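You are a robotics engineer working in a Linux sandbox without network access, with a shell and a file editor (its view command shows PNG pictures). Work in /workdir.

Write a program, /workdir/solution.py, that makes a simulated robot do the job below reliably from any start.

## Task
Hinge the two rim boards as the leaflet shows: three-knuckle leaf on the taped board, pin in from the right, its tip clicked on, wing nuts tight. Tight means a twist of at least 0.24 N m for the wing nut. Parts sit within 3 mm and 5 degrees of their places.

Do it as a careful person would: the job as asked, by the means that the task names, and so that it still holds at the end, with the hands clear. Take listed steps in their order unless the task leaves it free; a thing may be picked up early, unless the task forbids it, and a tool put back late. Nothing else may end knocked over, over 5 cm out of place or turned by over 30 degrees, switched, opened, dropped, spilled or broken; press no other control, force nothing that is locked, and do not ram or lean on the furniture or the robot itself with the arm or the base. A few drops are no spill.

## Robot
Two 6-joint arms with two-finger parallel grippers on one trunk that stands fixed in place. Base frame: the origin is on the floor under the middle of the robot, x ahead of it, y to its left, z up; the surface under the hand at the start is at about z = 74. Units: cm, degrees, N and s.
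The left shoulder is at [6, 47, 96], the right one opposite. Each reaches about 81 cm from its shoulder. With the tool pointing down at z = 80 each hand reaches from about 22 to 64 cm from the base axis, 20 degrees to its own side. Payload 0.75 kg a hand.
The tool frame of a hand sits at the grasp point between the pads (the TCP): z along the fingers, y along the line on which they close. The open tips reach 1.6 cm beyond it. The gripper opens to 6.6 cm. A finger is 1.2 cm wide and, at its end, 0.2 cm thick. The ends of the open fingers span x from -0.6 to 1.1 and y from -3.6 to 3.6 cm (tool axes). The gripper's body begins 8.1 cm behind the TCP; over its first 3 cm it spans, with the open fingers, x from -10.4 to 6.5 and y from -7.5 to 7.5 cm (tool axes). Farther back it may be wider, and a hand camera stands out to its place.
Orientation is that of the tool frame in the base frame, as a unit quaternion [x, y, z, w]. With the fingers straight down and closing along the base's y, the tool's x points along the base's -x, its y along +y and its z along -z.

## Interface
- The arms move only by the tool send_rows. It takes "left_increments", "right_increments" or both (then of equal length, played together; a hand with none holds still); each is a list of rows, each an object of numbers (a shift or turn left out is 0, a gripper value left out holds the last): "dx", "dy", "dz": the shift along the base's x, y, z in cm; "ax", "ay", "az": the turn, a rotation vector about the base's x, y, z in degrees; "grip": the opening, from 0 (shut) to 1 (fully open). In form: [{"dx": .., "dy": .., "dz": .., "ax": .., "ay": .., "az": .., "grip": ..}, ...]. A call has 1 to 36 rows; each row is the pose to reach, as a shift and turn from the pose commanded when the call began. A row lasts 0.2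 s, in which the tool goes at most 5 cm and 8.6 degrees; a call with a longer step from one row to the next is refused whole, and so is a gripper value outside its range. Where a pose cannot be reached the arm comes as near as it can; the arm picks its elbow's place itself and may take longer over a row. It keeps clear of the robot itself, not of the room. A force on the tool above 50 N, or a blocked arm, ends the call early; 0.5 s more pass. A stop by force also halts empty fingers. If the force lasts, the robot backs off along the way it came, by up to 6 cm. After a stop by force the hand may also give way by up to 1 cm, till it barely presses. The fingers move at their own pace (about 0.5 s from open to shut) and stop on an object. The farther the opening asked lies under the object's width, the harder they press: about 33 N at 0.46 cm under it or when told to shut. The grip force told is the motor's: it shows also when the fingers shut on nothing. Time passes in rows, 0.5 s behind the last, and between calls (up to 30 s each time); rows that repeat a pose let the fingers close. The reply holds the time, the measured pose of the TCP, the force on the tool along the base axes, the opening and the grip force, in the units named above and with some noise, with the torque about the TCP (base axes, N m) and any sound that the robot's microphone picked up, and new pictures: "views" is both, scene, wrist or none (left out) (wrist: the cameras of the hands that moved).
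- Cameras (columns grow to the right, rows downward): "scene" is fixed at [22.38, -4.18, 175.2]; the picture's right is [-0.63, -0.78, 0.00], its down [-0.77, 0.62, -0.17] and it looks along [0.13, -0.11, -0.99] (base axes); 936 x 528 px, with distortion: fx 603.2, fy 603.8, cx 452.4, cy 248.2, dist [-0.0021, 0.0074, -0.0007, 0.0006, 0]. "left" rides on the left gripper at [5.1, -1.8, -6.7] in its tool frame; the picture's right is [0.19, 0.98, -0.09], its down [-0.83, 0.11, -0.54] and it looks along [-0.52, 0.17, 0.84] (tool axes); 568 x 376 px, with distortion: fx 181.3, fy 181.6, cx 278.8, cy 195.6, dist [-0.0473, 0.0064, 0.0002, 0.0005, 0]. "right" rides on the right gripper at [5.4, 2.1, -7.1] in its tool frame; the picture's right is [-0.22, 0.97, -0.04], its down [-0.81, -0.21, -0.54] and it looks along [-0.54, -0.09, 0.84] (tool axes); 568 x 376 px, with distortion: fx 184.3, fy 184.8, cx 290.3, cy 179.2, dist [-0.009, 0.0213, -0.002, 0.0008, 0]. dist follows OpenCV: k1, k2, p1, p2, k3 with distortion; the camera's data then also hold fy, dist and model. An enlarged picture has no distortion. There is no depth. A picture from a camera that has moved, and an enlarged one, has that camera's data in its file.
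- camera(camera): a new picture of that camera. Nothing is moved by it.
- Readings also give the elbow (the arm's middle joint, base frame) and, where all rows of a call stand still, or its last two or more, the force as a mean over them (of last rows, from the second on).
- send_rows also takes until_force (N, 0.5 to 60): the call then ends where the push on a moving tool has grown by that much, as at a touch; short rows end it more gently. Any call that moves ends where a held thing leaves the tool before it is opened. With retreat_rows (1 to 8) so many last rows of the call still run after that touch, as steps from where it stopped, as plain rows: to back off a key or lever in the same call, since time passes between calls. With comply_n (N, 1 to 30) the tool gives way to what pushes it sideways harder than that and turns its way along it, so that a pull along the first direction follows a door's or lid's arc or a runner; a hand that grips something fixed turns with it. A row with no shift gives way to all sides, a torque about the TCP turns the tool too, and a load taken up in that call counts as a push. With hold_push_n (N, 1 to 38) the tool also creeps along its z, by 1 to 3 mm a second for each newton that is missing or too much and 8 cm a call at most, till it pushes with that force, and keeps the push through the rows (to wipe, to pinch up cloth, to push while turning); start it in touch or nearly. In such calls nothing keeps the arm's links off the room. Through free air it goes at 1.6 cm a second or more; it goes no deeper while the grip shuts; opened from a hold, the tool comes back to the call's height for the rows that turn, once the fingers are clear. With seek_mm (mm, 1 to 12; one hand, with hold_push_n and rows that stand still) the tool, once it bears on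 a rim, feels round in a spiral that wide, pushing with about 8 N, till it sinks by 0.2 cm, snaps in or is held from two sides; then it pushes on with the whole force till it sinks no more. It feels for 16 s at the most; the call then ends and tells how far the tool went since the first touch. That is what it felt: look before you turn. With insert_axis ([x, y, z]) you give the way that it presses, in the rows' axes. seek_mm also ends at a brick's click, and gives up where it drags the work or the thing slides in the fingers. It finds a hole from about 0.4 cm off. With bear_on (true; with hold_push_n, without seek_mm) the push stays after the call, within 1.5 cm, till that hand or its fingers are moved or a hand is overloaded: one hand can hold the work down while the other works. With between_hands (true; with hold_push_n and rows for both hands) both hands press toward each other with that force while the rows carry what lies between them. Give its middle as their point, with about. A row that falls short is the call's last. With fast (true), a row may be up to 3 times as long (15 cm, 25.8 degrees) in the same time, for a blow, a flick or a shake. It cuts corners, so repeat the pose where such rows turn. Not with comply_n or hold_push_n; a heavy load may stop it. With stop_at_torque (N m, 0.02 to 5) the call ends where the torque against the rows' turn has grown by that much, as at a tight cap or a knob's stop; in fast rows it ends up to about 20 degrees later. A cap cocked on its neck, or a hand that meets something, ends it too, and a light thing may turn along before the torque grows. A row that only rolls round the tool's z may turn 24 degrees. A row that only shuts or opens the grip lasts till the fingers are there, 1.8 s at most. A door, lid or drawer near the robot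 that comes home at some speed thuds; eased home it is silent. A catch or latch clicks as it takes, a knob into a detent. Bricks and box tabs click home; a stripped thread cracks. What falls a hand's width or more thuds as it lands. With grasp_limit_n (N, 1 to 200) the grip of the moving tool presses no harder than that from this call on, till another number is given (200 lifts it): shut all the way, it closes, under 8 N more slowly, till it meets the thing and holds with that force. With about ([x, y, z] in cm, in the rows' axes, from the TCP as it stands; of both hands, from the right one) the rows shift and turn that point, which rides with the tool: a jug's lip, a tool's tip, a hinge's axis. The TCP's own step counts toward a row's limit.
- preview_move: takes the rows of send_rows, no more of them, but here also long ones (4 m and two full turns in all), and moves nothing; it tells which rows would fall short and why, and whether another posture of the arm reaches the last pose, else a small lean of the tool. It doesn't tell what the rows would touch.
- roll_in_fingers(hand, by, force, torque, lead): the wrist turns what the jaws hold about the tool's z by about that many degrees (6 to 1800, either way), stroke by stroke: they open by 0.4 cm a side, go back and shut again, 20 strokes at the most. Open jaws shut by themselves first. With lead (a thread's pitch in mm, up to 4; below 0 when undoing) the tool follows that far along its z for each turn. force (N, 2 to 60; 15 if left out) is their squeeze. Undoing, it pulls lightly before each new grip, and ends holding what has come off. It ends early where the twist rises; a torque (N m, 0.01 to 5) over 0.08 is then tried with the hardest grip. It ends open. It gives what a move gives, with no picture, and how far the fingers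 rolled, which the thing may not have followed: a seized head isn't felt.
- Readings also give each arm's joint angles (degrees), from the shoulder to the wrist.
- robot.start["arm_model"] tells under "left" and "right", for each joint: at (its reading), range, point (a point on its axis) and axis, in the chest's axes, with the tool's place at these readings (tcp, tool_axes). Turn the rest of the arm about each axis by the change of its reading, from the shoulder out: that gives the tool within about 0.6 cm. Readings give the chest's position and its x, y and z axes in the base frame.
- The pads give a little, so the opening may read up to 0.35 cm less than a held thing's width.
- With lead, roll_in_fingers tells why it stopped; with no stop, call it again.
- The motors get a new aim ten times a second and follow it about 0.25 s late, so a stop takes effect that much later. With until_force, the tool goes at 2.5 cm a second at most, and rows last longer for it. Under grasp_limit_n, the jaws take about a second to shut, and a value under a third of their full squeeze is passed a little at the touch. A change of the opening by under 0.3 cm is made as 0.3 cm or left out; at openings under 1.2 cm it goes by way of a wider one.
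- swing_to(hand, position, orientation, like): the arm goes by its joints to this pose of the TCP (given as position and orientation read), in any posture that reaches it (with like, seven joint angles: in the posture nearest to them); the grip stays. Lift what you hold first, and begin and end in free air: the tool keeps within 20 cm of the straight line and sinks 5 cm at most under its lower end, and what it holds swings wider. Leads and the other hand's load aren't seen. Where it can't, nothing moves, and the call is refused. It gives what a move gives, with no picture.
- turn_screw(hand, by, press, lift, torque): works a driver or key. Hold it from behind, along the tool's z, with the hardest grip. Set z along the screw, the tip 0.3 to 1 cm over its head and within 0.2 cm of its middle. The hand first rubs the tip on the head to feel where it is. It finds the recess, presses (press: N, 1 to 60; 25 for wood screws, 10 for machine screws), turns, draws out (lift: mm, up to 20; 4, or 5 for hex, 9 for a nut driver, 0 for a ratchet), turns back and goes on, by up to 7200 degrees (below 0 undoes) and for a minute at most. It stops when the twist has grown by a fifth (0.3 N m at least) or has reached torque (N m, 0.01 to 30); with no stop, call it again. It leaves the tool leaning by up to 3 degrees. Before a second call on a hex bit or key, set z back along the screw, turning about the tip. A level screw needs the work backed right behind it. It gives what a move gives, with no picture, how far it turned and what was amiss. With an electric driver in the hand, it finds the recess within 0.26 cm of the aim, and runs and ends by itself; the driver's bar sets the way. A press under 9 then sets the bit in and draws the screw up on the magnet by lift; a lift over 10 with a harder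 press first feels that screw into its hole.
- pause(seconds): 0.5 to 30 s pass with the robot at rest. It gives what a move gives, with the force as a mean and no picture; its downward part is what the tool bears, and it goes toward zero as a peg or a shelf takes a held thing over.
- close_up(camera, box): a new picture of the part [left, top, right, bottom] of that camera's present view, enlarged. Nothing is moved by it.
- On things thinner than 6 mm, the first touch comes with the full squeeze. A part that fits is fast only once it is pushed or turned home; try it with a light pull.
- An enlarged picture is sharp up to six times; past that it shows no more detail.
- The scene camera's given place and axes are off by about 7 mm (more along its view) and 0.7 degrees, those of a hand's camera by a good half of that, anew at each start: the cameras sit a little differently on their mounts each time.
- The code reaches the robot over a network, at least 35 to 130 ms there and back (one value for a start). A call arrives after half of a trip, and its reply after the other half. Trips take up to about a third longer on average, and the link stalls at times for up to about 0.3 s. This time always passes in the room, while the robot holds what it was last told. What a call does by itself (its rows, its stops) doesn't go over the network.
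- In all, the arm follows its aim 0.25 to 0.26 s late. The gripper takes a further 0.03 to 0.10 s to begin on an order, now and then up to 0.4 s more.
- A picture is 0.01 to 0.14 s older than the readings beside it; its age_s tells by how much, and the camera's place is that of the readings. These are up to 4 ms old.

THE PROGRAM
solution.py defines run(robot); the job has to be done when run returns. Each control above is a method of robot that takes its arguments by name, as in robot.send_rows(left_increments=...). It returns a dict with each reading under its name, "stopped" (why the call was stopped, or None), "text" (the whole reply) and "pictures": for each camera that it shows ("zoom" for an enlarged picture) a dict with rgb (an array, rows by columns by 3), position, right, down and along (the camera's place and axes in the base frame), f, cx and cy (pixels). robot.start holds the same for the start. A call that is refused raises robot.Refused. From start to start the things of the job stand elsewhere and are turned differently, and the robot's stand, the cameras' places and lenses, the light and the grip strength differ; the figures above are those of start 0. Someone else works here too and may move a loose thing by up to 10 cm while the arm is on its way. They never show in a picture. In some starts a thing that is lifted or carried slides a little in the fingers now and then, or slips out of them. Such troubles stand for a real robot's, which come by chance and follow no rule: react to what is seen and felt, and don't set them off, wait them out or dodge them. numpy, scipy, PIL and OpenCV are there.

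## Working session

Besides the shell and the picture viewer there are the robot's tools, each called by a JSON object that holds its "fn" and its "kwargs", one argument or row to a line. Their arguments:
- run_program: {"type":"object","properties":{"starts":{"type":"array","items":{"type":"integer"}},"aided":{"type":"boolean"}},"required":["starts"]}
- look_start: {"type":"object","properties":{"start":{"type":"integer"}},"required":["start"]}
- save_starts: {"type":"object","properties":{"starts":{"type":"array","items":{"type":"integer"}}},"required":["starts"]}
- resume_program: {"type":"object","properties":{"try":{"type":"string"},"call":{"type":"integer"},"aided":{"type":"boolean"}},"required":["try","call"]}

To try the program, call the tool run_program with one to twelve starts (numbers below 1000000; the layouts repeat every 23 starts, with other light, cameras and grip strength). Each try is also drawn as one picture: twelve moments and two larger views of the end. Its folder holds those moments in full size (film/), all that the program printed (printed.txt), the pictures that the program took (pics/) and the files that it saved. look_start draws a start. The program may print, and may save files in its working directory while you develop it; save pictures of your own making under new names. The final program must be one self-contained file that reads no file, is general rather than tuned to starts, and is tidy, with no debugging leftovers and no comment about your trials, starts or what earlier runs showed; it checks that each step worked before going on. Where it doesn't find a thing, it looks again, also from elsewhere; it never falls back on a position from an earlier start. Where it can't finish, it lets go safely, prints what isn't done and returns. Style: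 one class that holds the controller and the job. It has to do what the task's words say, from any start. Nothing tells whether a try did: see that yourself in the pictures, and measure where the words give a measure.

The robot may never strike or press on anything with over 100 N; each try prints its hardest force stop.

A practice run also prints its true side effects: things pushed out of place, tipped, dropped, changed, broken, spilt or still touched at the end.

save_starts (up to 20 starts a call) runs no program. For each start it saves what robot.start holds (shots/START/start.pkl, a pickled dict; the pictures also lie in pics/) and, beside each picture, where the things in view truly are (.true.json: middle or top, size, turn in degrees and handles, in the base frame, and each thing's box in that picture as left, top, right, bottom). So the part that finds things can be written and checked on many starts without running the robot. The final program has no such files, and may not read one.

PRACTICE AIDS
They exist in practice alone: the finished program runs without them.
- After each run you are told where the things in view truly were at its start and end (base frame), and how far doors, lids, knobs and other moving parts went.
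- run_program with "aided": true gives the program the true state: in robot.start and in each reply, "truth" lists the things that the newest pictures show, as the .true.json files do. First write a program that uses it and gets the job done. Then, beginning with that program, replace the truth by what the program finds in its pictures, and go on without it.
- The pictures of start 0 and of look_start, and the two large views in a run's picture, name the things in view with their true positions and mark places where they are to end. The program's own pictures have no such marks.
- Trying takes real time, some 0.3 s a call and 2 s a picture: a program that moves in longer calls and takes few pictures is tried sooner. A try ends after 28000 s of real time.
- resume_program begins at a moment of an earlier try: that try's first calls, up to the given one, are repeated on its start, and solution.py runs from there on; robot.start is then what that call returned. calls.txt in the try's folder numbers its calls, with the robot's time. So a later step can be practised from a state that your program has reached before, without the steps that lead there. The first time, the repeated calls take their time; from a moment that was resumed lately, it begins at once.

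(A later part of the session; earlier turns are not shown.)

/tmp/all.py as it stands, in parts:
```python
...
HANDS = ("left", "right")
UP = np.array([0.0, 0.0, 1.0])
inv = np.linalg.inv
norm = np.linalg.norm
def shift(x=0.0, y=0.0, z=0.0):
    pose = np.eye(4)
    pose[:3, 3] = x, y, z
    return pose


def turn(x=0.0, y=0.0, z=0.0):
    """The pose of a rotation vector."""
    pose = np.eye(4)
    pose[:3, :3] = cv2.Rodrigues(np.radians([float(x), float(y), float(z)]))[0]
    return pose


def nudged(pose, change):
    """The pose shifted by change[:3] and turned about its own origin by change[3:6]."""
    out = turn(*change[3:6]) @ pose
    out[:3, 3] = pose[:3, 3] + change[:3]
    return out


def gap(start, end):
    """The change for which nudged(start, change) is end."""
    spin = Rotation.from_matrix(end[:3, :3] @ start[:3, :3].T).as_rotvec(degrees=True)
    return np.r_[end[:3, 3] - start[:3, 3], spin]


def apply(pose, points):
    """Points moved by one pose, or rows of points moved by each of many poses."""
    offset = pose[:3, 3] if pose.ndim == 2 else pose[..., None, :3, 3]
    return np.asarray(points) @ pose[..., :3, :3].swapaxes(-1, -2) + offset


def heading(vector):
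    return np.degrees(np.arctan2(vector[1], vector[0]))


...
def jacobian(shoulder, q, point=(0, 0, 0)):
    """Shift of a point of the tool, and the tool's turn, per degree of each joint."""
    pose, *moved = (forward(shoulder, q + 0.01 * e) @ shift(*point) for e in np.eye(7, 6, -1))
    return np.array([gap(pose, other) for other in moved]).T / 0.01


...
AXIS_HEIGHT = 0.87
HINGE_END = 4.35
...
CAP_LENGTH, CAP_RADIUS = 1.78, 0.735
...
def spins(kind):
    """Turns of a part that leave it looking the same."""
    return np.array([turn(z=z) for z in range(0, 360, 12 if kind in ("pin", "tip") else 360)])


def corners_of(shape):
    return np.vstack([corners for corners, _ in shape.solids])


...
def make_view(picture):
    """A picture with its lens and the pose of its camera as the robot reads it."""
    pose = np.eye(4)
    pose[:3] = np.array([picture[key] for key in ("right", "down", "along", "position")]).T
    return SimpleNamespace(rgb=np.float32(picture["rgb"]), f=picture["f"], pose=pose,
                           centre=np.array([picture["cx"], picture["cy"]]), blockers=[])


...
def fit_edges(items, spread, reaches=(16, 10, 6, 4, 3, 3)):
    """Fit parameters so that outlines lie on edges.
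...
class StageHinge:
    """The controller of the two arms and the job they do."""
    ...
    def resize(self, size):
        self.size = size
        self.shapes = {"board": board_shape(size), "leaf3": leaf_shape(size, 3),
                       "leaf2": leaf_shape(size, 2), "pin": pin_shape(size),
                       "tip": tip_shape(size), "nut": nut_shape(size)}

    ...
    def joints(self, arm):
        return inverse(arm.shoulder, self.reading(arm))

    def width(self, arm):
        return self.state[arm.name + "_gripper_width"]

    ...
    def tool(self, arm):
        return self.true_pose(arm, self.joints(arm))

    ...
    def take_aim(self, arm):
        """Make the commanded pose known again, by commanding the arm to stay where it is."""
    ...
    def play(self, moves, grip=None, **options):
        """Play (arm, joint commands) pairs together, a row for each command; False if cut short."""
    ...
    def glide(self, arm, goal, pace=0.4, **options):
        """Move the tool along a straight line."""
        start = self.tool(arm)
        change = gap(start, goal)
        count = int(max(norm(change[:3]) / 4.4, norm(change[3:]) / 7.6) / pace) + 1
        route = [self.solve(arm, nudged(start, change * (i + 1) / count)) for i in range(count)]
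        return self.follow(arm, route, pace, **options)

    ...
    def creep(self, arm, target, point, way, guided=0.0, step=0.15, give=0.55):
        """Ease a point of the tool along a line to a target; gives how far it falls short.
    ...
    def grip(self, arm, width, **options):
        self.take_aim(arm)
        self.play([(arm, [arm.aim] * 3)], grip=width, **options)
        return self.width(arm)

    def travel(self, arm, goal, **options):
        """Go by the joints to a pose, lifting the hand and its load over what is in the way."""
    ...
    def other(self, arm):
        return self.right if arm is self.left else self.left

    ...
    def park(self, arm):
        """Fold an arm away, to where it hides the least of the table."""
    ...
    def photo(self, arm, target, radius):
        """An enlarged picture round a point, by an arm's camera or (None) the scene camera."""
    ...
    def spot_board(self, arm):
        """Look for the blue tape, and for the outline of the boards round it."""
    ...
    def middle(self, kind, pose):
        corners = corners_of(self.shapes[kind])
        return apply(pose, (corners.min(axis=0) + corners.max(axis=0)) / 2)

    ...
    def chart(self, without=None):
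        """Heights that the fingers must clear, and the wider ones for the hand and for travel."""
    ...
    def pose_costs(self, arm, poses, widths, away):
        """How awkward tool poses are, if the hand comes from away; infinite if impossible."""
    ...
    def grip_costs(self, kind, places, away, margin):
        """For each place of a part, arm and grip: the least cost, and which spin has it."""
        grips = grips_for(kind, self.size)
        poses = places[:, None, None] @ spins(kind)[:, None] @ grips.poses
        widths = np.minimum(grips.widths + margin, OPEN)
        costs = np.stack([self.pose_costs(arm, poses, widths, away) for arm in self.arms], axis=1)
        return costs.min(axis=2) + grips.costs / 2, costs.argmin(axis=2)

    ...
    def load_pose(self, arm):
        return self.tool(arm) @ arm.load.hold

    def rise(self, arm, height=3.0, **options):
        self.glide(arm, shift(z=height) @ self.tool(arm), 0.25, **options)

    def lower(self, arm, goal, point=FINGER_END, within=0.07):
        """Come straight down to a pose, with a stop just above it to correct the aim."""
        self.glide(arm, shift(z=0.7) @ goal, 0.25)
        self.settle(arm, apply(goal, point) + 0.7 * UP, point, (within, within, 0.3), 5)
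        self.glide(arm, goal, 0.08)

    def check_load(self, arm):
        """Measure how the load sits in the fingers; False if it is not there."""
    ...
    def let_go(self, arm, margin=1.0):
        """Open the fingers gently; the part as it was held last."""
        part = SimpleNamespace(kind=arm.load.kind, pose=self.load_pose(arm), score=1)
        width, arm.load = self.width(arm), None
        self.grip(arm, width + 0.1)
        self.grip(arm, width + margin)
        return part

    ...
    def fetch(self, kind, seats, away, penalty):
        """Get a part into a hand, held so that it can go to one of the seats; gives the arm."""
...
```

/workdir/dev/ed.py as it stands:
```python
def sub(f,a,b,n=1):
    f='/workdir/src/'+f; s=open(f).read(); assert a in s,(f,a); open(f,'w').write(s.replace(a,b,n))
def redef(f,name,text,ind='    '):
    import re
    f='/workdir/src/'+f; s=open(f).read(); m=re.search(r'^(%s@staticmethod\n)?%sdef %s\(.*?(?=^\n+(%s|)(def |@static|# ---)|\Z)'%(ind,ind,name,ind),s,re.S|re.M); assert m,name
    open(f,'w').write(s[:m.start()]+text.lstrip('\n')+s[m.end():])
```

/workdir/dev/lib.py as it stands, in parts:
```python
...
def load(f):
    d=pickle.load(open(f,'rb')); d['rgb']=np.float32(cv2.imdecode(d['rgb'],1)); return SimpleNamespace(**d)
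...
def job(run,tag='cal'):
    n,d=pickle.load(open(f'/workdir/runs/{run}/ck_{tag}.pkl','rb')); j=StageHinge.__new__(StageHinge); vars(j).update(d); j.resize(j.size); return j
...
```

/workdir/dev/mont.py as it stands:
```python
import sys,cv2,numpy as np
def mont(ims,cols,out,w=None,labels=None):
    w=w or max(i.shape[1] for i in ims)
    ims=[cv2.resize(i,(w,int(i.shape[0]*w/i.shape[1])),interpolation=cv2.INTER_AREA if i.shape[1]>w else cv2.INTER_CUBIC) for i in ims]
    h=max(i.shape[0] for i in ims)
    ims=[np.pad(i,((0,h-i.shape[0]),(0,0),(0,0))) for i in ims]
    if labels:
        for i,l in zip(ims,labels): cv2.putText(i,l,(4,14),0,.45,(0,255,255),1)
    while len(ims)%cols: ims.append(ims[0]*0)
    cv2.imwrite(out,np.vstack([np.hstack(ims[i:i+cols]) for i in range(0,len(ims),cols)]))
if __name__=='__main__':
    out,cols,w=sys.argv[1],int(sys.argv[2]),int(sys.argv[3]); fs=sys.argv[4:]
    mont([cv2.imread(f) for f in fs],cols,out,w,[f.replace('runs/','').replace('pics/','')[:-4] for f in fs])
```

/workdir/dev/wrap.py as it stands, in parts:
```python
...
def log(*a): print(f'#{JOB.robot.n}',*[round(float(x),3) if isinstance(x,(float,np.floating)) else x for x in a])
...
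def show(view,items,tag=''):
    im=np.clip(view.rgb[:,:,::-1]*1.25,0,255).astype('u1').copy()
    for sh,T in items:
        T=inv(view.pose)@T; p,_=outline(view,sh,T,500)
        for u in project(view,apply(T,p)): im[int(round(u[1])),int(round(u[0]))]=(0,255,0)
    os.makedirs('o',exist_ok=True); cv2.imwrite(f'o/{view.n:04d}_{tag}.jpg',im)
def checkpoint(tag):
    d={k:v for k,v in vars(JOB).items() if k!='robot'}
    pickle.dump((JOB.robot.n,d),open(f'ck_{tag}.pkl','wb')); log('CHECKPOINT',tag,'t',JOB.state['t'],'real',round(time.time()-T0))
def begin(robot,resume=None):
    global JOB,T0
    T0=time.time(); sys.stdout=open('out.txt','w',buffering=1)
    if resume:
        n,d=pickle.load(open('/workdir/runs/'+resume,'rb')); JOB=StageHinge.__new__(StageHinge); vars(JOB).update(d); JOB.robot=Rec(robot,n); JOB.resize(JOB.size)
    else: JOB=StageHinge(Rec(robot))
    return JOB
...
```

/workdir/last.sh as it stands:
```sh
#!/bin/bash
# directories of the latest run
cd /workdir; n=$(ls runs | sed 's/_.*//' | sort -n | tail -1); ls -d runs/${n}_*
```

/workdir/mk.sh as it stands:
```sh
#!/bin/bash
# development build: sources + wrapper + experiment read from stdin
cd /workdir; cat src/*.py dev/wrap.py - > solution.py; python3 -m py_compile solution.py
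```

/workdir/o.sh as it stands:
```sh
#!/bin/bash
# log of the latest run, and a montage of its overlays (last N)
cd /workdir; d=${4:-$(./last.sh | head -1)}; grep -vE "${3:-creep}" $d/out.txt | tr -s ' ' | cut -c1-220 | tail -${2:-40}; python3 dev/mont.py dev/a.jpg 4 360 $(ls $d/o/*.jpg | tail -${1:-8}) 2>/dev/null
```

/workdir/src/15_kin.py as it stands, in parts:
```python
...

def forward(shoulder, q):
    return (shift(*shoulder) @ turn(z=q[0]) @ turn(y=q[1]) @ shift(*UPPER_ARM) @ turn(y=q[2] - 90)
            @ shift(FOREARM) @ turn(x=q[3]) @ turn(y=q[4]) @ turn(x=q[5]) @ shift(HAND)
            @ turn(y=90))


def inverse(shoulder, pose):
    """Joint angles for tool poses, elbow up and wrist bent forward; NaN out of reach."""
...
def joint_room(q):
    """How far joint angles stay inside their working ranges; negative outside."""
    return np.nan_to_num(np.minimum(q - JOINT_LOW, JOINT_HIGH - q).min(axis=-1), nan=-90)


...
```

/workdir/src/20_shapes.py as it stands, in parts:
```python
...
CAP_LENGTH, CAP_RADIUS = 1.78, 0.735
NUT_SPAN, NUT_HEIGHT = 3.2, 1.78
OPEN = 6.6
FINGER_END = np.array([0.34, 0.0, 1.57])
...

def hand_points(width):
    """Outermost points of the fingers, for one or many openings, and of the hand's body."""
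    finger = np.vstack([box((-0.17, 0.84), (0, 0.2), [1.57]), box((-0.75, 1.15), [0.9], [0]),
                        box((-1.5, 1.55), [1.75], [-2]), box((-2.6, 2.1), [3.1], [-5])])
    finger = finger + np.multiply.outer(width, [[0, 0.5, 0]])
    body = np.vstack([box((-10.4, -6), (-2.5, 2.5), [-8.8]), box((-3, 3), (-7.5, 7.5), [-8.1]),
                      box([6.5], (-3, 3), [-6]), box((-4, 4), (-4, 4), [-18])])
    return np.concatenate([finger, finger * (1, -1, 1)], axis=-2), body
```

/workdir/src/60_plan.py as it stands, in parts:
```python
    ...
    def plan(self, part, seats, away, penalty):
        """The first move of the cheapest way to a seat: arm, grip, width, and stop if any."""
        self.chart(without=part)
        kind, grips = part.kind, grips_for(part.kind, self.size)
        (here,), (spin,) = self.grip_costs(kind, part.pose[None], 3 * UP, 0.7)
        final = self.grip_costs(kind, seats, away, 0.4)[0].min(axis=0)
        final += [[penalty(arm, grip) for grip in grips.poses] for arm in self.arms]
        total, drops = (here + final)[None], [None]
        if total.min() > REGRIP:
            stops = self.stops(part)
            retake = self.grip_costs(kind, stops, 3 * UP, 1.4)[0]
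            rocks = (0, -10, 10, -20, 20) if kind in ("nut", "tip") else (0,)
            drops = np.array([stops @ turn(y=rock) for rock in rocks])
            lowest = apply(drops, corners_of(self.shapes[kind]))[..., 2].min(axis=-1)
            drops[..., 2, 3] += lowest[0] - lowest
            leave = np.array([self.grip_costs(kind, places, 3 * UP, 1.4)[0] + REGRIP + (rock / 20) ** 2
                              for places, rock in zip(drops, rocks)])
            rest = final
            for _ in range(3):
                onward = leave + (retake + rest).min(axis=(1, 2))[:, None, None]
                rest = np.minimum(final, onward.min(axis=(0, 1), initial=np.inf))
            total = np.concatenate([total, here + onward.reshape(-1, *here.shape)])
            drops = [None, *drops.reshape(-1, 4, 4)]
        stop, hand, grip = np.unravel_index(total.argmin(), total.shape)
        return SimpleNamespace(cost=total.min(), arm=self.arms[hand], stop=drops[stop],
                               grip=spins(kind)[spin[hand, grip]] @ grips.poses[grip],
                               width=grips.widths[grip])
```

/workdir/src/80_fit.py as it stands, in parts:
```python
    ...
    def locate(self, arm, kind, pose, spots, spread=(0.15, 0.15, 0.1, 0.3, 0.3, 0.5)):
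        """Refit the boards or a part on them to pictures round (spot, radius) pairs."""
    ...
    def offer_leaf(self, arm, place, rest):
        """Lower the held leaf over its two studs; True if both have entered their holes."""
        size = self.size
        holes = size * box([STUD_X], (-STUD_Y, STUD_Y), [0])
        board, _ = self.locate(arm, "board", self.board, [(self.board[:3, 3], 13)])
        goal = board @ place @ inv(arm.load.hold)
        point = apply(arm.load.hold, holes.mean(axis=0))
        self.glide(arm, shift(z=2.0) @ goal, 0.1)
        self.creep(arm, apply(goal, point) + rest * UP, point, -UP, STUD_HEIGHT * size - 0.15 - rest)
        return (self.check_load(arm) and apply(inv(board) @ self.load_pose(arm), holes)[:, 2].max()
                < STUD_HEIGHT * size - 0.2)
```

```bash
cd /workdir && ./o.sh 8 40; cd dev; cat > k1.py <<'E'
from lib import *
j=job('027_start0','leaf2')
D=np.loadtxt(sys.argv[1]); D=D[(D[:,0]>=int(sys.argv[2]))&(D[:,0]<=int(sys.argv[3]))]; L=D[:,2:8]-D[:,8:14]
for d,l in zip(D,L):
    J=jacobian((j.right if d[1]<0 else j.left).shoulder,d[8:14]); J[:3]*=57.3/100; print(int(d[0]),l.round(1),-(J.T@d[14:20]).round(1))
E
python3 k1.py ../runs/029_start0/lags.txt 330 343
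```

```text
#330 down tool [ 0.16 -5.02 1.85] load [ 0.09 -4.24 0.94] F [-12.6 -12.2 12.2] [-0.09 -0.15 -0.11] w 1.32
#331 0 tool [ 0.15 -5. 1.84] load [ 0.09 -4.23 0.93] F [-10.5 -18.1 13.9] [-0.1 0.02 -0.16] w 1.32
#332 1 tool [ 0.16 -4.99 1.82] load [ 0.1 -4.22 0.9 ] F [ -4.5 -23.9 20.2] [-0.25 0.18 -0.2 ] w 1.32
#333 2 tool [ 0.16 -4.99 1.82] load [ 0.1 -4.22 0.9 ] F [-11.1 -32. 20.1] [-0.27 -0.01 -0.26] w 1.32
#334 3 tool [ 0.17 -4.98 1.82] load [ 0.11 -4.22 0.9 ] F [-13.2 -37.7 17.8] [-0.41 0.13 -0.15] w 1.32
#342 down15 tool [ 0.15 -4.99 1.84] load [ 0.09 -4.22 0.93] F [-8.7 -9.6 22.4] [-0.24 -0.29 0.05] w 1.32
#354 CHECKPOINT pin t 569.0 real 35
#357 sight tip 0.918 0.918 [ 0.14 0.09 -0.02 1.04 -0.46 3.36] h 0.705 [-1. 0.01 -0.02]
#357 plan tip inf left 1.458 141.022 None
330 [ 0.7  0.7 -1.   0.   0.   0.4] [ 1.7  3.1 -3.1  0.8 -2.9 -0.1]
331 [ 1.9  0.5 -0.9  1.  -0.8  0. ] [ 4.7  3.6 -3.2  1.6 -3.  -0.2]
332 [ 3.   0.5 -1.1  2.  -1.  -0.5] [ 8.6  6.8 -0.8  2.5 -2.4 -0.2]
333 [ 4.3  0.4 -1.3  2.3 -1.5 -0.5] [10.2  5.3 -4.3  3.4 -3.9 -0.3]
334 [ 5.7  0.3 -1.5  2.6 -2.  -0.5] [11.8  3.3 -6.8  4.3 -4.9 -0.2]
335 [ 4.3  0.4 -1.3  2.3 -1.5 -0.5] [10.5  5.  -4.6  3.5 -4.  -0.4]
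336 [ 2.9  0.5 -1.1  2.1 -1.  -0.7] [ 8.1  4.7 -4.6  3.  -3.8 -0.2]
337 [ 1.6  0.6 -0.9  1.5 -0.6 -0.3] [ 4.1  3.2 -2.9  1.8 -2.6 -0.1]
338 [ 0.3  0.7 -0.8  1.2 -0.1 -0.3] [ 1.6  4.2 -1.3  0.8 -2.   0. ]
339 [ 0.5  0.9 -0.5  0.6 -0.3  0. ] [ 1.4  5.3  0.   0.5 -1.7  0.1]
340 [ 0.5  1.2 -0.3  0.5 -0.3  0. ] [ 1.7  6.2 -0.1  0.5 -2.  -0. ]
341 [ 0.5  1.5 -0.1  0.4 -0.3 -0. ] [ 1.3  8.8  2.8  0.1 -1.1  0. ]
342 [ 0.5  1.8  0.1  0.3 -0.3 -0. ] [ 1.5  8.8  1.2  0.5 -2.   0.1]
343 [ 0.5  1.5 -0.1  0.4 -0.3 -0.1] [ 2.1  9.3  3.8  0.2 -0.5  0. ]
```

View /workdir/dev/a.jpg

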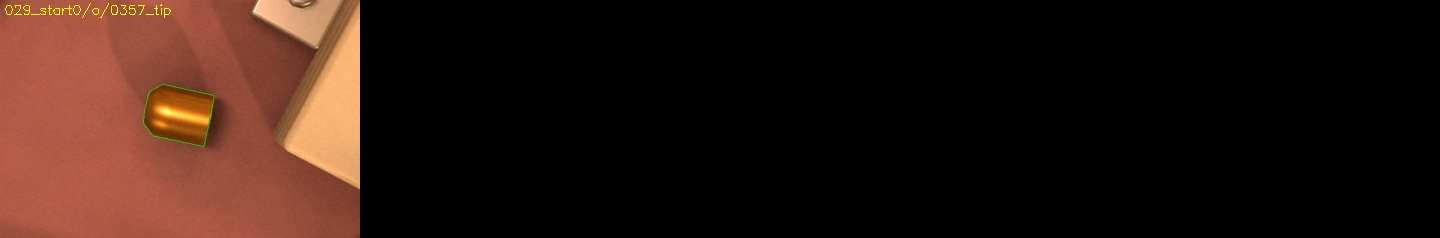

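```bash
cd /workdir/dev; head -3 all.txt | cut -c1-150; ls; cat t6.py | head -20
```

```text
-- 0
   three-knuc 39.2 6.2 76.5 | 8.8 5.5 1.5 | 98.0 0
   two-knuckl 49.8 1.9 76.5 | 8.8 5.5 1.5 | 103.0 0
D.npy
F.pkl
R.pkl
V.pkl
a.jpg
a.png
all.txt
b.jpg
ed.py
k0.py
k1.py
lib.py
m.jpg
m0.jpg
m1.jpg
m2.jpg
m3.jpg
mont.py
plot.py
rect.py
t1.pkl
t1.py
t2.pkl
t2.py
t3.py
t4.py
t5.py
t6.py
t7.py
t8.py
t9.py
wrap.py
from lib import *
ims=[]
for r in (0,1,3,8,11,12):
    _,board,size,tr=pickle.load(open(f'../runs/020_start{r}/survey.pkl','rb')); table=board[2,3]-3.7*size
    V=[load(f) for f in sorted(glob.glob(f'../runs/020_start{r}/v/*.pkl'))[-8:]]
    xs,ys=np.arange(80,16,-.25),np.arange(50,-58,-.25)
    grid=np.dstack([*np.meshgrid(xs,ys,indexing='ij'),np.full((len(xs),len(ys)),table)])
    L=apply(inv(board),grid); ringm=(L[...,0]>-19)&(L[...,0]<9)&(abs(L[...,1])<20)&((abs(L[...,1])>9)|(L[...,0]<-12))
    I=[from_above(v,grid,.25) for v in V]
    col=np.median(np.vstack([im[c&ringm] for im,c in I]),0); bare=0
    for im,c in I:
        e=norm(edge_field(im),axis=2); b=np.log((im.sum(2)+10)/(col.sum()+10))
        bare=bare|(c&(norm(hue(im)-hue(col),axis=2)<.16+.12*abs(b))&(e<.3)&(b<.55)&(b>-.9))
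    clut=cv2.morphologyEx(np.uint8(~bare.astype(bool)),cv2.MORPH_OPEN,np.ones((4,4)))
    o=cv2.resize(_.rgb[:,:,::-1],bare.shape[::-1],interpolation=cv2.INTER_AREA); o[bare==0,0]=160; o[clut>0,0]=255; o[clut>0,1]=200
    ims.append(o)
mont(ims,3,'a.jpg',460)
```

```bash
cd /workdir/dev; cat > t10.py <<'E'
from lib import *
out={}
for n in range(23):
    for m in (n,n+23,n+46):
        try: S=pickle.load(open(f'../shots/{m}/start.pkl','rb'))
        except: continue
        j=StageHinge(SimpleNamespace(start=S)); p=S['pictures']['scene']; v=make_view(p); v.rgb=cv2.resize(v.rgb,None,fx=2,fy=2); v.f*=2; v.centre=v.centre*2+.5; j.photo=lambda *a:v
        if j.spot_board(None): out[n]=(j.board,j.size,[a.shoulder for a in j.arms]); break
pickle.dump(out,open('boards.pkl','wb'))
E
python3 t10.py; cat > t11.py <<'E'
from lib import *
for n,(B,s,sh) in pickle.load(open('boards.pkl','rb')).items():
    j=job('027_start0','leaf2'); j.board=B; j.resize(s); j.table=B[2,3]-3.7*s; j.bare[:]=True; j.loose=[]
    for a,h in zip(j.arms,sh): a.errors*=0; a.shoulder=h
    j.fitted[0].pose=B; j.fitted[1].pose=B@turn(z=180); j.chart(); way=B[:3,1]; o=[]
    for kind,P,away in (('pin',B@shift(0,-HINGE_END*s,AXIS_HEIGHT*s)@turn(x=-90),UP-12*way),('tip',B@shift(0,(HINGE_END+.4)*s,AXIS_HEIGHT*s)@turn(x=90),UP+2*way)):
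        o.append(j.grip_costs(kind,P[None],away,.4)[0][0].min(axis=1).round(1))
    for a in j.arms:
        P=B@turn(z=90*a.side-90)@shift(0,(HINGE_END+CAP_LENGTH)*s,AXIS_HEIGHT*s)@turn(x=90)
        G=np.array([turn(y=180+l)@shift(-.96,0,-.97) for l in (101,108,115,122)]); c=j.pose_costs(a,P@spins('tip')[:,None]@G,.4,UP*3)
        o.append(c.min(axis=0).round(1))
    print(n,B[:3,3].round(),round(heading(B[:,0])),*o)
E
python3 t11.py | tr -s ' '
```

```text
0 [ 47. -17. 78.] -13 [inf 0.3] [inf 0.5] [inf inf inf inf] [0.4 0.4 inf inf]
1 [46. -2. 78.] -14 [inf 0.4] [0.6 1.2] [0.6 0.7 inf inf] [0.5 1.2 inf inf]
2 [45. 13. 78.] 6 [1. 1.1] [0.3 inf] [0.4 0.4 inf 2.2] [1.1 1. inf 2.4]
3 [51. 5. 78.] 9 [inf 1.] [0.5 inf] [0.5 0.6 inf inf] [0.9 inf inf inf]
4 [51. 8. 78.] 10 [inf 1.5] [0.4 inf] [0.4 0.5 inf inf] [1.2 1.1 inf inf]
5 [46. 5. 77.] 1 [2.4 0.7] [0.4 2.4] [0.4 0.5 inf inf] [0.6 inf inf inf]
6 [56. -5. 78.] -35 [inf 0.6] [inf inf] [2.6 inf inf inf] [0.7 0.6 inf 1.7]
7 [50. 5. 77.] 9 [inf 0.9] [0.5 inf] [0.5 0.6 inf inf] [0.9 1.5 inf inf]
8 [48. 3. 78.] 9 [inf 0.7] [0.5 2.1] [0.5 0.5 inf inf] [0.6 inf inf inf]
9 [54. 7. 78.] 2 [inf 1.4] [0.5 inf] [0.5 0.6 inf inf] [1.4 1.8 inf inf]
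10 [46. 8. 78.] 9 [2.4 0.8] [0.4 inf] [0.4 0.4 inf 2.7] [0.8 0.8 inf inf]
11 [53. -0. 77.] -4 [inf 0.7] [0.8 inf] [0.8 1. inf inf] [0.7 0.7 inf inf]
12 [57. -6. 77.] -9 [inf 0.7] [2.1 2.9] [1.6 1.8 inf inf] [0.6 0.7 inf inf]
13 [47. 0. 77.] -8 [inf 0.5] [0.6 1.3] [0.6 1.7 inf inf] [0.5 0.5 1.6 inf]
14 [53. 4. 78.] 6 [inf 1.] [0.6 inf] [0.6 0.6 inf inf] [ 1. inf inf inf]
15 [51. 11. 78.] 5 [1.8 1.8] [0.4 inf] [0.4 0.5 inf inf] [2. 1.4 inf inf]
16 [52. -7. 77.] -10 [inf 0.5] [1.1 1.1] [1.1 2.3 inf inf] [0.4 0.5 inf inf]
17 [ 47. -14. 77.] -11 [inf 0.3] [1.5 0.6] [1.7 1.5 inf inf] [0.4 0.4 inf 2.3]
18 [ 50. -10. 78.] -12 [inf 0.4] [1.9 0.8] [1.5 inf inf inf] [0.4 1.5 inf inf]
19 [55. 3. 77.] -4 [inf 1.] [0.7 inf] [0.7 0.7 inf inf] [ 1. inf inf inf]
20 [54. -6. 77.] -5 [inf 0.6] [1.4 1.4] [1.3 1.1 1.2 inf] [0.6 0.6 inf inf]
21 [47. 1. 78.] -13 [inf 0.6] [0.6 1.5] [0.6 inf inf inf] [0.5 0.9 inf inf]
22 [45. -2. 77.] 4 [inf 0.5] [0.5 0.9] [0.5 0.5 inf inf] [0.4 inf inf inf]
```

```bash
cd /workdir && python3 - <<'E'
import sys; sys.path.insert(0,'dev')
from ed import *
sub('15_kin.py','''

def forward(''','''STIFFNESS = np.radians([125, 265, 250, 78, 108, 14.4])  # N m per degree
ROLL = np.eye(6)[5]


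def forward(''')
sub('20_shapes.py','''def hand_points(''','''def push_poses():
    """Tool poses in which a side of the shut fingers bears on the origin along z, and costs."""
    faces = ((0, 11, (0.98, 0)), (180, 20, (-0.42, 0)), (-90, 24, (0.28, 0.49)), (90, 24, (0.28, -0.49)))
    rows = [(spin @ turn(y=270 + slope + lean) @ turn(z=roll + skew) @ shift(-x, -y, -0.87),
             (lean / 10) ** 2 + (skew / 12) ** 2)
            for spin, (roll, slope, (x, y)), lean, skew
            in product(spins("tip"), faces, (-6, 0, 6, 12), (-12, 0, 12))]
    return map(np.array, zip(*rows))


def hand_points(''')
sub('20_shapes.py','NUT_SPAN, NUT_HEIGHT = 3.2, 1.78','NUT_SPAN, PITCH = 3.2, 0.1')
sub('20_shapes.py','OPEN = 6.6','OPEN, FORK, FORK_PLAY = 6.6, 1.8, 42')
sub('60_plan.py','''        final = self.grip_costs(kind, seats, away, 0.4)[0].min(axis=0)
''','''        final = np.max([self.grip_costs(kind, stage, away, 0.4)[0] for stage in seats], 0).min(axis=0)
''')
open('src/80_fit.py','a').write('''
    def axis_end(self, leaf, side):
        """The left (1) or right (-1) end of a leaf's hinge axis, z pointing into the knuckles."""
        return leaf @ shift(0, side * HINGE_END * self.size, AXIS_HEIGHT * self.size) @ turn(x=90 * side)

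    def present(self, arm, seats, away):
        """Carry the load to the seat that suits the arm best, stopping short by away."""
        self.chart()
        poses = np.array(seats) @ inv(arm.load.hold)
        costs = self.pose_costs(arm, shift(z=0.3) @ poses, self.width(arm), away).max(axis=0)
        if np.isinf(costs.min()):
            costs = -joint_room(inverse(arm.shoulder, poses) - arm.errors[:6]).min(axis=0)
        self.travel(arm, shift(*away) @ poses[0, costs.argmin()])

    def aligned(self, arm, seat):
        """The tool pose that brings a round load to a seat with the least turn."""
        pose = self.load_pose(arm)
        pose = turn(*np.degrees(np.cross(pose[:3, 2], seat[:3, 2]))) @ pose
        pose[:3, 3] = seat[:3, 3]
        return pose @ inv(arm.load.hold)

    def sight_hinge(self, arm, side):
        leaf = self.fitted[0].pose
        spots = [(self.middle("leaf3", leaf), 6), (self.axis_end(leaf, side)[:3, 3], 2.5)]
        end = self.axis_end(self.locate(arm, "leaf3", leaf, spots, (0.15, 0.15, 0.1, 0.3, 0.3, 1))[0], side)
        end[:3, :3] = self.axis_end(self.board, side)[:3, :3]
        return end

    def offer_tip(self, arm):
        """Slip the held tip over the pin's point."""
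        end = self.sight_hinge(arm, 1)
        mouth, way = end[:3, 3], end[:3, 2]
        self.glide(arm, shift(*-2.6 * way) @ self.aligned(arm, end), 0.1)
        return self.creep(arm, mouth + 0.25 * way, arm.load.hold[:3, 3], way, give=0.8) < 0.5

    def bear_on(self, arm, part):
        """Bring the shut fingers up against the outer end of the pin's head or of its tip."""
        poses, costs = push_poses()
        inward = self.axis_end(self.board, arm.side)
        way = inward[:3, 2]
        inward[:3, 3] = apply(part.pose, (0, 0, -CAP_LENGTH * self.size))
        ready = shift(*-0.6 * way) @ inward @ poses
        own_side = arm.side * apply(inv(self.board) @ ready, hand_points(0)[1])[..., 1].T
        costs = costs + self.pose_costs(arm, ready, 0, 3 * UP) + 99 * (own_side.min(axis=0) < 1.2)
        if costs.min() > 99:
            raise RuntimeError(f"the {arm.name} hand does not reach the end of the pin")
        push = poses[costs.argmin()]
        log('bear', arm.name, costs.min(), inv(push)[:3, 3], inv(push)[:3, 2])  # DEV
        self.travel(arm, shift(z=3) @ ready[costs.argmin()], grip=OPEN)
        part.pose, _ = self.locate(arm, "tip", part.pose, [(inward[:3, 3] + way, 2.5)], (0.2, 0.3, 0.1, 2, 2, 2))
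        inward[:3, 3] = apply(part.pose, (0, 0, -CAP_LENGTH * self.size))
        self.grip(arm, 0)
        self.lower(arm, shift(*-0.6 * way) @ inward @ push, inv(push)[:3, 3], 0.1)
        self.creep(arm, inward[:3, 3] - 0.05 * way, inv(push)[:3, 3], way)
        return inv(push)[:3, 3]

    def squeeze(self, points):
        """Press the two hands' points together, harder and harder until it clicks."""
        bases, units, starts = [], [], []
        for arm, point in zip(self.arms, points):
            self.take_aim(arm)
            levers = np.degrees(jacobian(arm.shoulder, self.joints(arm) + arm.errors[:6], point)[:3])
            units.append(-arm.side * self.board[:3, 1] @ levers / 100 / STIFFNESS)
            bases.append(arm.aim)
            starts.append(apply(self.tool(arm), point))

        def press(*forces):
            return self.play([(arm, [base + force * unit for force in forces])
                              for arm, base, unit in zip(self.arms, bases, units)])

        for force in range(2, 42, 2):
            if not press(force - 1, force, force):
                return False
            moved = np.array([apply(self.tool(arm), point) - start for arm, point, start
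                              in zip(self.arms, points, starts)]) @ self.board[:3, :3]
            log('squeeze', force, *moved, *[np.array(self.state[h + '_force']) @ self.board[:3, :3] for h in HANDS])  # DEV
            if "click" in self.state["text"] or np.abs(moved[:, ::2]).max() > 0.6:
                break
        press(*np.arange(force, -3, -2))
''')
E
./mk.sh <<'E'
def run(robot):
    j=begin(robot,'029_start0/ck_pin.pkl'); s=j.size; way=j.board[:3,1]
    seat=j.axis_end(j.board,1)@shift(z=-.3); away=UP+2.6*way
    a=j.fetch('tip',[seat[None]],away,lambda arm,g:0); checkpoint('tipheld')
    j.present(a,[seat@spins('tip')],away); j.check_load(a); log(j.joints(a))
    log(j.offer_tip(a)); checkpoint('tipon')
    p=j.let_go(a,.6); j.rise(a); p.pose,_=j.locate(a,'tip',p.pose,[(j.middle('tip',p.pose),2.5)],(.2,.2,.15,4,4,4)); j.fitted.append(p); j.chart(); log((inv(j.board)@p.pose)[:3,2:].T)
    j.park(a); checkpoint('tiploose')
    pts=[j.bear_on(j.left,j.fitted[3]),j.bear_on(j.right,j.fitted[2])]; checkpoint('bear')
    show(j.photo(None,j.board[:3,3],8),[],'sc')
    j.squeeze(pts)
    for a in j.arms: j.rise(a,grip=OPEN); show(j.photo(a,j.axis_end(j.board,a.side)[:3,3],3),[],'end')
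E
```

```text
(no output)
```

{"fn": "resume_program", "kwargs": {
  "try": "029_start0",
  "call": 354,
  "aided": true
}}

```text
start 0: the program ran to its end; ended at 721 s after 129 calls; force stops 1, the hardest at 50 N; side effects: the hand isn't clear of hg tip; picture: runs/030_start0/film.png
truly, at the start (base frame, cm): three-knuckle stage hinge leaf middle [39.2, 6.2, 76.5], turned 98.0 degrees; two-knuckle stage hinge leaf middle [49.8, 1.9, 76.5], turned 103.0 degrees; ball-head pin middle [32.1, -16.1, 75.4], turned -29.0 degrees; pin tip middle [38.1, -4.3, 74.7], turned 93.0 degrees; wing nut middle [38.1, -30.6, 74.6], turned 141.0 degrees; wing nut middle [27.6, -30.3, 74.6], turned 11.0 degrees; wing nut middle [46.8, -37.0, 74.6], turned -66.0 degrees; wing nut middle [51.3, -44.2, 74.6], turned -33.0 degrees; pin rest middle [32.0, -16.3, 74.9], turned -119.0 degrees; leaf rest middle [45.0, 3.4, 74.9], turned -110.0 degrees; cross screwdriver middle [47.0, 15.8, 75.4], turned -44.0 degrees; cross-head screw middle [54.7, 22.8, 75.9], turned -79.0 degrees; wedge middle [44.0, 30.8, 74.8], turned -55.0 degrees; cross-head screw middle [58.0, 23.4, 75.9], turned -79.0 degrees; screw block middle [59.7, 23.7, 74.9], turned -79.0 degrees
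truly, at the end (base frame, cm): three-knuckle stage hinge leaf middle [49.3, -16.6, 78.4], turned -102.0 degrees; two-knuckle stage hinge leaf middle [45.1, -15.7, 78.4], turned -102.0 degrees; ball-head pin middle [47.0, -17.0, 78.5], turned -12.0 degrees; pin tip middle [48.3, -10.9, 78.5], turned -9.0 degrees; wing nut middle [38.1, -30.6, 74.6], turned 141.0 degrees; wing nut middle [27.6, -30.3, 74.6], turned 11.0 degrees; wing nut middle [46.8, -37.0, 74.6], turned -66.0 degrees; wing nut middle [51.3, -44.2, 74.6], turned -33.0 degrees; leaf rest middle [45.0, 3.4, 74.9], turned -110.0 degrees; pin rest middle [32.0, -16.3, 74.9], turned -118.0 degrees; leaflet middle [71.3, -15.5, 86.7], turned -93.0 degrees; cross screwdriver middle [47.0, 15.8, 75.4], turned -44.0 degrees; cross-head screw middle [54.7, 22.8, 75.9], turned -79.0 degrees; cross-head screw middle [58.0, 23.4, 75.9], turned -79.0 degrees; screw block middle [59.7, 23.7, 74.9], turned -79.0 degrees; cross-head screw middle [61.4, 24.1, 75.9], turned -79.0 degrees
```

```bash
cd /workdir && ./o.sh 12 50
```

```text
#357 sight tip 0.912 0.912 [ 0.17 0.08 -0.04 0.96 -0.6 3.29] h 0.691 [-1. 0.01 -0.02]
#357 plan tip 1.066 right 1.458 16.199 None
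#360 sight tip 0.917 0.918 [-0. 0.03 0. -0.14 0.25 0.18] h 0.722 [-1. -0. -0.01]
#364 at grip [ 0. -0.06 0.05 0.04 -0.08 -0.07]
#367 load tip 1.35 0.976 [ 0.1 0.03 -0.04 -0.01 -0.78 -0.56]
#367 CHECKPOINT tipheld t 603.0 real 16
#369 load tip 1.35 0.96 [ 0. 0.01 -0. -0.05 -0.24 -0.41]
#369 [ 42.03 46.65 67.41 -0.75 55.4 142.58]
#371 locate leaf3 [ 0.04 0.04 -0. -0.01 0.02 0.38] [0.89 0.34]
#429 True
#429 CHECKPOINT tipon t 652.3 real 77
#433 locate tip [ 0.2 -0.03 -0.11 -3.6 0.81 -0.85] [0.54]
#433 [[-0. -1. 0.07]
 [ 0.26 4.35 0.74]]
#434 CHECKPOINT tiploose t 662.2 real 87
#434 bear left 2.467 [ 0.98 -0. 0.87] [0.96 0. 0.29]
#436 locate tip [-0.1 -0. 0.08 1.35 -0.34 -0.85] [0.78]
#450 bear right 0.366 [ 0.98 -0. 0.87] [ 0.98 -0. 0.19]
#452 locate tip [-0.01 -0.03 0. 0.07 0. -0.13] [0.2]
 #471 ['stopped in row 1 (right hand): the force on the tool passed its limit at 50 N (the readings are from after the stop); the commanded pose is now the measured one']
#471 CHECKPOINT bear t 707.9 real 137
#474 squeeze 2 [ 0. 0.02 -0.01] [-0.01 0.02 -0.03] [-5.57 10.37 2. ] [-0.55 -3.18 2.6 ]
#475 squeeze 4 [ 0.03 -0.03 0.02] [-0.14 0.25 0.06] [-6.54 10.17 2.4 ] [-5.43 -5.24 -1.1 ]
#476 squeeze 6 [-0.06 -0.24 0.09] [-0.28 0.61 0.12] [-2.8 10.34 1.1 ] [-0.85 -2.74 0.5 ]
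#477 squeeze 8 [-0.07 -0.28 0.09] [-0.5 0.91 0.12] [-1.86 10.75 0.6 ] [-2.11 -2.59 -1.2 ]
#478 squeeze 10 [-0.07 -0.31 0.13] [-0.65 1.14 0.16] [ 1.19 11.29 1.1 ] [-2.13 -2.49 -1.6 ]
```

View /workdir/dev/a.jpg

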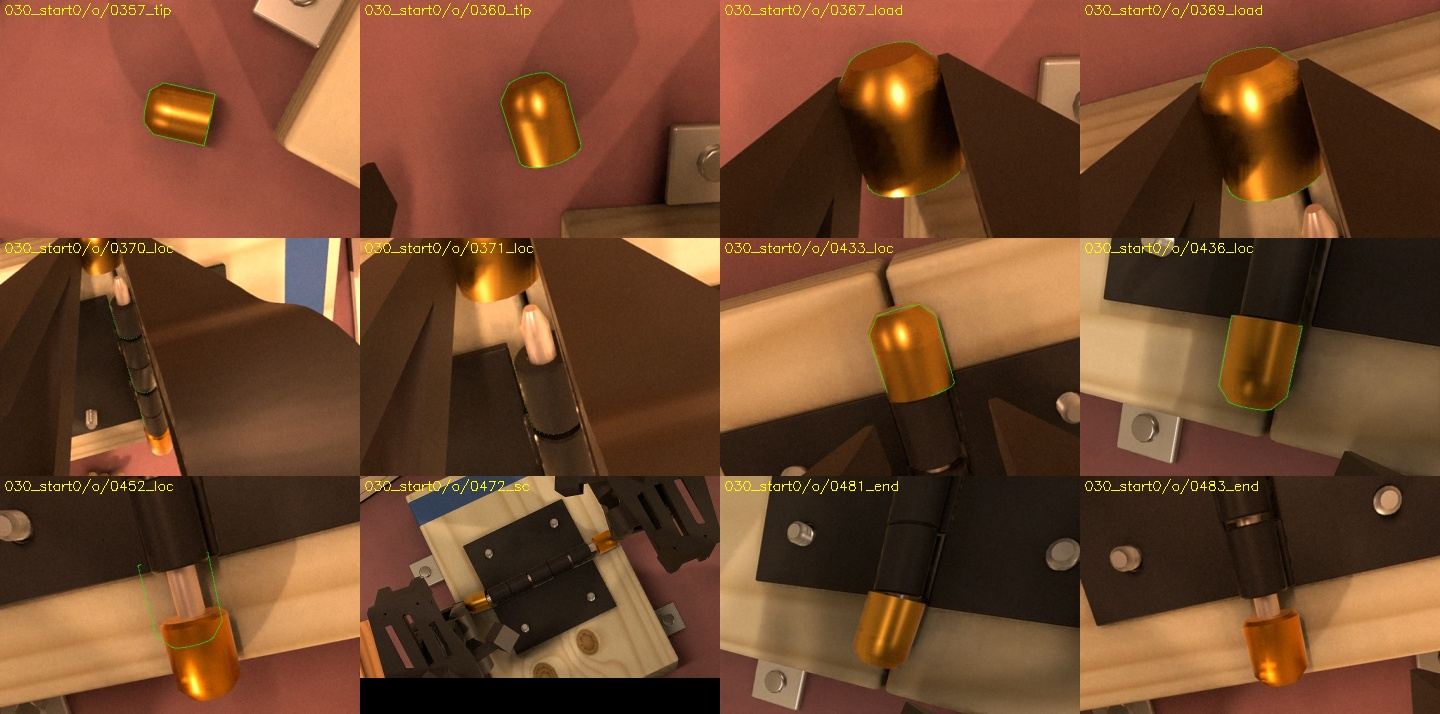

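```bash
cd /workdir && grep creep runs/030_start0/out.txt | head -58 | tr -s ' ' | sed 's/ creep//;s/\[ */[/' | awk '{printf "%s %s %s %s | ", $2,$3,$5,$NF} NR%5==0{print ""}'; echo; cd dev; python3 k1.py ../runs/030_start0/lags.txt 385 405
```

```text
2.753 [0.23 0.16] 0.0 | 2.753 [0.23 0.16] 0.03 | 2.754 [0.23 0.16] 0.06 | 2.755 [0.06 0.05] 0.09 | 2.745 [0.06 0.05] 0.223 | 
2.747 [0.05 0.05] 0.253 | 2.747 [0.05 0.05] 0.283 | 2.747 [0.05 0.05] 0.313 | 2.749 [0.05 0.05] 0.463 | 2.742 [0.04 0.05] 0.488 | 
2.513 [-0.33 0.06] 0.058 | 2.483 [-0.34 0.06] 0.03 | 2.371 [-0.3 0.07] 0.0 | 2.31 [-0.27 0.07] 0.0 | 2.134 [-0.18 0.05] 0.0 | 
2.041 [-0.05 0.08] 0.0 | 1.915 [-0.04 0.09] 0.0 | 1.81 [-0.04 0.08] 0.0 | 1.768 [-0.04 0.08] 0.0 | 1.758 [-0.04 0.08] 0.01 | 
1.706 [-0.03 0.06] 0.056 | 1.704 [-0.02 0.06] 0.081 | 1.697 [0. 0.05] 0.098 | 1.314 [0.1 0.03] 0.0 | 1.298 [0.13 0.03] 0.0 | 
1.299 [0.13 0.03] 0.03 | 1.248 [0.17 0.05] 0.0 | 1.24 [0.17 0.05] 0.133 | 1.23 [0.16 0.05] 0.144 | 1.203 [0.15 0.05] 0.119 | 
1.158 [0.12 0.05] 0.06 | 1.063 [0.04 0.05] 0.019 | 1.057 [0.02 0.05] 0.038 | 0.925 [-0.08 0.04] 0.0 | 0.76 [-0.07 0.05] 0.0 | 
0.675 [-0.07 0.05] 0.0 | 0.626 [-0.04 0.05] 0.0 | 0.427 [0.02 0.05] 0.0 | 0.319 [-0. 0.04] 0.0 | 0.186 [-0.01 0.04] 0.0 | 
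0.116 [0.02 0.04] 0.01 | 0.082 [0.08 0.03] 0.078 | 0.082 [0.07 0.03] 0.108 | 0.082 [0.07 0.03] 0.138 | 0.082 [0.07 0.03] 0.168 | 
0.08 [0.08 0.03] 0.267 | 0.08 [0.08 0.03] 0.297 | 0.082 [0.08 0.03] 0.327 | 0.082 [0.08 0.03] 0.357 | 0.074 [0.08 0.03] 0.445 | 
0.071 [0.09 0.03] 0.471 | 0.073 [0.09 0.03] 0.501 | 0.073 [0.09 0.03] 0.531 | 0.075 [0.08 0.03] 0.624 | 0.075 [0.08 0.03] 0.654 | 
0.077 [0.08 0.03] 0.684 | 0.074 [0.09 0.03] 0.714 | 0.075 [0.09 0.02] 0.808 | 
385 [-0.2 -1.4  0.5  0.2 -0.  -0.5] [-0.1  4.7  6.3 -0.1  3.3 -0.1]
386 [-0.  -1.2  0.2  0.2  0.2 -0.3] [ 0.2  5.   6.4 -0.   3.1 -0. ]
387 [-0.  -1.1 -0.1  0.2  0.4 -0.3] [ 0.   4.7  6.4 -0.1  3.3 -0. ]
388 [-0.1 -1.3  0.   0.3  0.4 -0.3] [ 0.5  4.1  6.   0.1  3.1 -0. ]
389 [-0.  -1.2 -0.2  0.3  0.5 -0.3] [0.4 4.5 6.6 0.2 3.4 0. ]
390 [ 0.  -1.3 -0.2  0.3  0.6 -0.3] [0.5 3.7 5.9 0.2 3.2 0. ]
391 [ 0.  -1.4 -0.1  0.3  0.6 -0.3] [0.2 3.5 5.6 0.1 3.  0. ]
392 [ 0.  -1.5  0.1  0.2  0.6 -0.2] [0.5 3.6 7.2 0.2 4.2 0. ]
393 [ 0.  -1.6  0.2  0.2  0.6 -0.2] [0.1 3.7 7.1 0.1 4.1 0.1]
394 [-0.  -1.6  0.1  0.2  0.8 -0.3] [ 0.3  3.2  7.2  0.1  4.4 -0. ]
395 [ 0.  -1.4 -0.2  0.2  0.5 -0.4] [ 0.7  3.3  5.5  0.2  3.2 -0. ]
396 [-0.  -1.3 -0.4  0.2  0.6 -0.5] [ 0.4  3.2  5.2  0.1  3.  -0. ]
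397 [-0.1 -1.3 -0.5  0.1  0.7 -0.4] [-0.3  2.1  3.2 -0.1  1.9  0. ]
398 [-0.2 -1.2 -0.7  0.1  0.7 -0.5] [-0.1  1.9  2.9 -0.   1.7 -0. ]
399 [-0.3 -1.4 -0.4 -0.   0.5 -0.4] [-0.7  1.3  2.6 -0.2  1.6 -0. ]
400 [-0.4 -1.3 -0.6 -0.   0.6 -0.4] [-0.8  2.   3.  -0.2  1.7 -0. ]
401 [-0.5 -1.3 -0.6 -0.   0.5 -0.5] [-0.4  1.5  2.5 -0.1  1.5  0. ]
402 [-0.5 -1.3 -0.8 -0.   0.6 -0.5] [-1.   1.1  0.6 -0.3  0.3 -0. ]
403 [-0.6 -1.4 -0.5 -0.   0.4 -0.5] [-0.6  2.6  3.8 -0.1  2.1  0. ]
404 [-0.6 -1.5 -0.4  0.   0.4 -0.5] [-0.6  2.   3.3 -0.2  1.9  0. ]
405 [-0.5 -1.6 -0.2  0.   0.3 -0.5] [-0.7  3.2  5.3 -0.2  2.9  0. ]
```

```bash
cd /workdir && python3 - <<'E'
import sys; sys.path.insert(0,'dev')
from ed import *
redef('80_fit.py','locate','''
    def locate(self, arm, part, spots, spread, guesses=None):
        """Refit the boards or a part on them to pictures round (spot, radius) pairs."""
        shape = self.shapes[part.kind]
        others = [(other.kind, other.pose) for other in self.fitted if other.pose is not part.pose]
        others += [(hand.load.kind, self.load_pose(hand)) for hand in self.arms if hand.load]
        extent = norm(np.ptp(corners_of(shape), axis=0))
        shots = [(self.photo(arm, spot, radius), int(150 * max(extent / radius, 1.5)))
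                 for spot, radius in spots]
        for view, _ in shots:
            view.blockers += [(self.shapes[kind], inv(view.pose) @ pose, 0.04) for kind, pose in others]
        fits = []
        for guess in guesses or [part.pose]:
            items = [(view, shape, lambda x, back=inv(view.pose): back @ nudged(guess, x), count)
                     for view, count in shots]
            change, _, support = fit_edges(items, spread, (16, 10, 6, 4, 4, 4))
            fits.append((nudged(guess, change), support.max()))
        pose, support = max(fits, key=lambda fit: fit[1]); log('locate', part.kind, gap(part.pose, pose), support); [show(i[0], [(shape, pose)], 'loc') for i in items]  # DEV
        return max(fits, key=lambda fit: fit[1])

    def locate_board(self, arm, *spots):
        board = SimpleNamespace(kind="board", pose=self.board)
        return self.locate(arm, board, [(self.board[:3, 3], 13), *spots], (0.15, 0.15, 0.1, 0.3, 0.3, 0.5))[0]

    def locate_cap(self, arm, part):
        """Find the pin's head or its tip anywhere near its end of the hinge; False if not seen."""
        end = self.axis_end(self.fitted[0].pose, 1 if part.kind == "tip" else -1)
        pose, support = self.locate(
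            arm, SimpleNamespace(kind="tip", pose=part.pose), [(apply(end, (0, 0, -1.4)), 3)],
            (0.15, 0.2, 0.08, 2, 2, 3), [end @ shift(z=-out) for out in np.arange(0, 2.3, 0.2)])
        if support > 0.45:
            part.pose = pose
        return support > 0.45
''')
sub('80_fit.py','board, _ = self.locate(arm, "board", self.board, [(self.board[:3, 3], 13)])','board = self.locate_board(arm)')
sub('80_fit.py','''        leaf = self.fitted[0].pose
        spots = [(self.middle("leaf3", leaf), 6), (self.axis_end(leaf, side)[:3, 3], 2.5)]
        end = self.axis_end(self.locate(arm, "leaf3", leaf, spots,''','''        leaf = self.fitted[0]
        spots = [(self.middle("leaf3", leaf.pose), 6), (self.axis_end(leaf.pose, side)[:3, 3], 2.5)]
        end = self.axis_end(self.locate(arm, leaf, spots,''')
sub('80_fit.py','''        part.pose, _ = self.locate(arm, "tip", part.pose, [(inward[:3, 3] + way, 2.5)], (0.2, 0.3, 0.1, 2, 2, 2))
''','''        self.locate_cap(arm, part)
''')
sub('80_fit.py','mouth + 0.25 * way','mouth - 0.25 * way')
E
./mk.sh <<'E'
def run(robot):
    j=begin(robot,'030_start0/ck_tiploose.pkl'); s=j.size; way=j.board[:3,1]
    pts=[j.bear_on(j.left,j.fitted[3]),j.bear_on(j.right,j.fitted[2])]; checkpoint('bear')
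    j.squeeze(pts)
    for a,p in zip(j.arms,j.fitted[:1:-1]): j.glide(a,shift(*way*.5*a.side)@j.tool(a),.1); j.rise(a); j.grip(a,OPEN); j.locate_cap(a,p); log((inv(j.board)@p.pose)[:3,2:].T)
    checkpoint('clicked')
E
```

```text
(no output)
```

{"fn": "resume_program", "kwargs": {
  "try": "030_start0",
  "call": 434,
  "aided": true
}}

```text
start 0: the program ran to its end; ended at 732 s after 57 calls; force stops 0; side effects: the hand isn't clear of hg tip; picture: runs/031_start0/film.png
truly, at the start (base frame, cm): three-knuckle stage hinge leaf middle [39.2, 6.2, 76.5], turned 98.0 degrees; two-knuckle stage hinge leaf middle [49.8, 1.9, 76.5], turned 103.0 degrees; ball-head pin middle [32.1, -16.1, 75.4], turned -29.0 degrees; pin tip middle [38.1, -4.3, 74.7], turned 93.0 degrees; wing nut middle [38.1, -30.6, 74.6], turned 141.0 degrees; wing nut middle [27.6, -30.3, 74.6], turned 11.0 degrees; wing nut middle [46.8, -37.0, 74.6], turned -66.0 degrees; wing nut middle [51.3, -44.2, 74.6], turned -33.0 degrees; pin rest middle [32.0, -16.3, 74.9], turned -119.0 degrees; leaf rest middle [45.0, 3.4, 74.9], turned -110.0 degrees; cross screwdriver middle [47.0, 15.8, 75.4], turned -44.0 degrees; cross-head screw middle [54.7, 22.8, 75.9], turned -79.0 degrees; wedge middle [44.0, 30.8, 74.8], turned -55.0 degrees; cross-head screw middle [58.0, 23.4, 75.9], turned -79.0 degrees; screw block middle [59.7, 23.7, 74.9], turned -79.0 degrees
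truly, at the end (base frame, cm): three-knuckle stage hinge leaf middle [49.3, -16.6, 78.4], turned -104.0 degrees; two-knuckle stage hinge leaf middle [45.1, -15.6, 78.4], turned -104.0 degrees; ball-head pin middle [47.1, -16.5, 78.5], turned 166.0 degrees; pin tip middle [48.5, -11.0, 78.5], turned 157.0 degrees; wing nut middle [38.1, -30.6, 74.6], turned 141.0 degrees; wing nut middle [27.6, -30.3, 74.6], turned 11.0 degrees; wing nut middle [46.8, -37.0, 74.6], turned -66.0 degrees; wing nut middle [51.3, -44.2, 74.6], turned -33.0 degrees; leaf rest middle [45.0, 3.4, 74.9], turned -110.0 degrees; pin rest middle [32.0, -16.3, 74.9], turned -118.0 degrees; leaflet middle [71.3, -15.5, 86.7], turned -93.0 degrees; cross screwdriver middle [47.0, 15.8, 75.4], turned -44.0 degrees; cross-head screw middle [54.7, 22.8, 75.9], turned -79.0 degrees; cross-head screw middle [58.0, 23.4, 75.9], turned -79.0 degrees; screw block middle [59.7, 23.7, 74.9], turned -79.0 degrees; cross-head screw middle [61.4, 24.1, 75.9], turned -79.0 degrees
```

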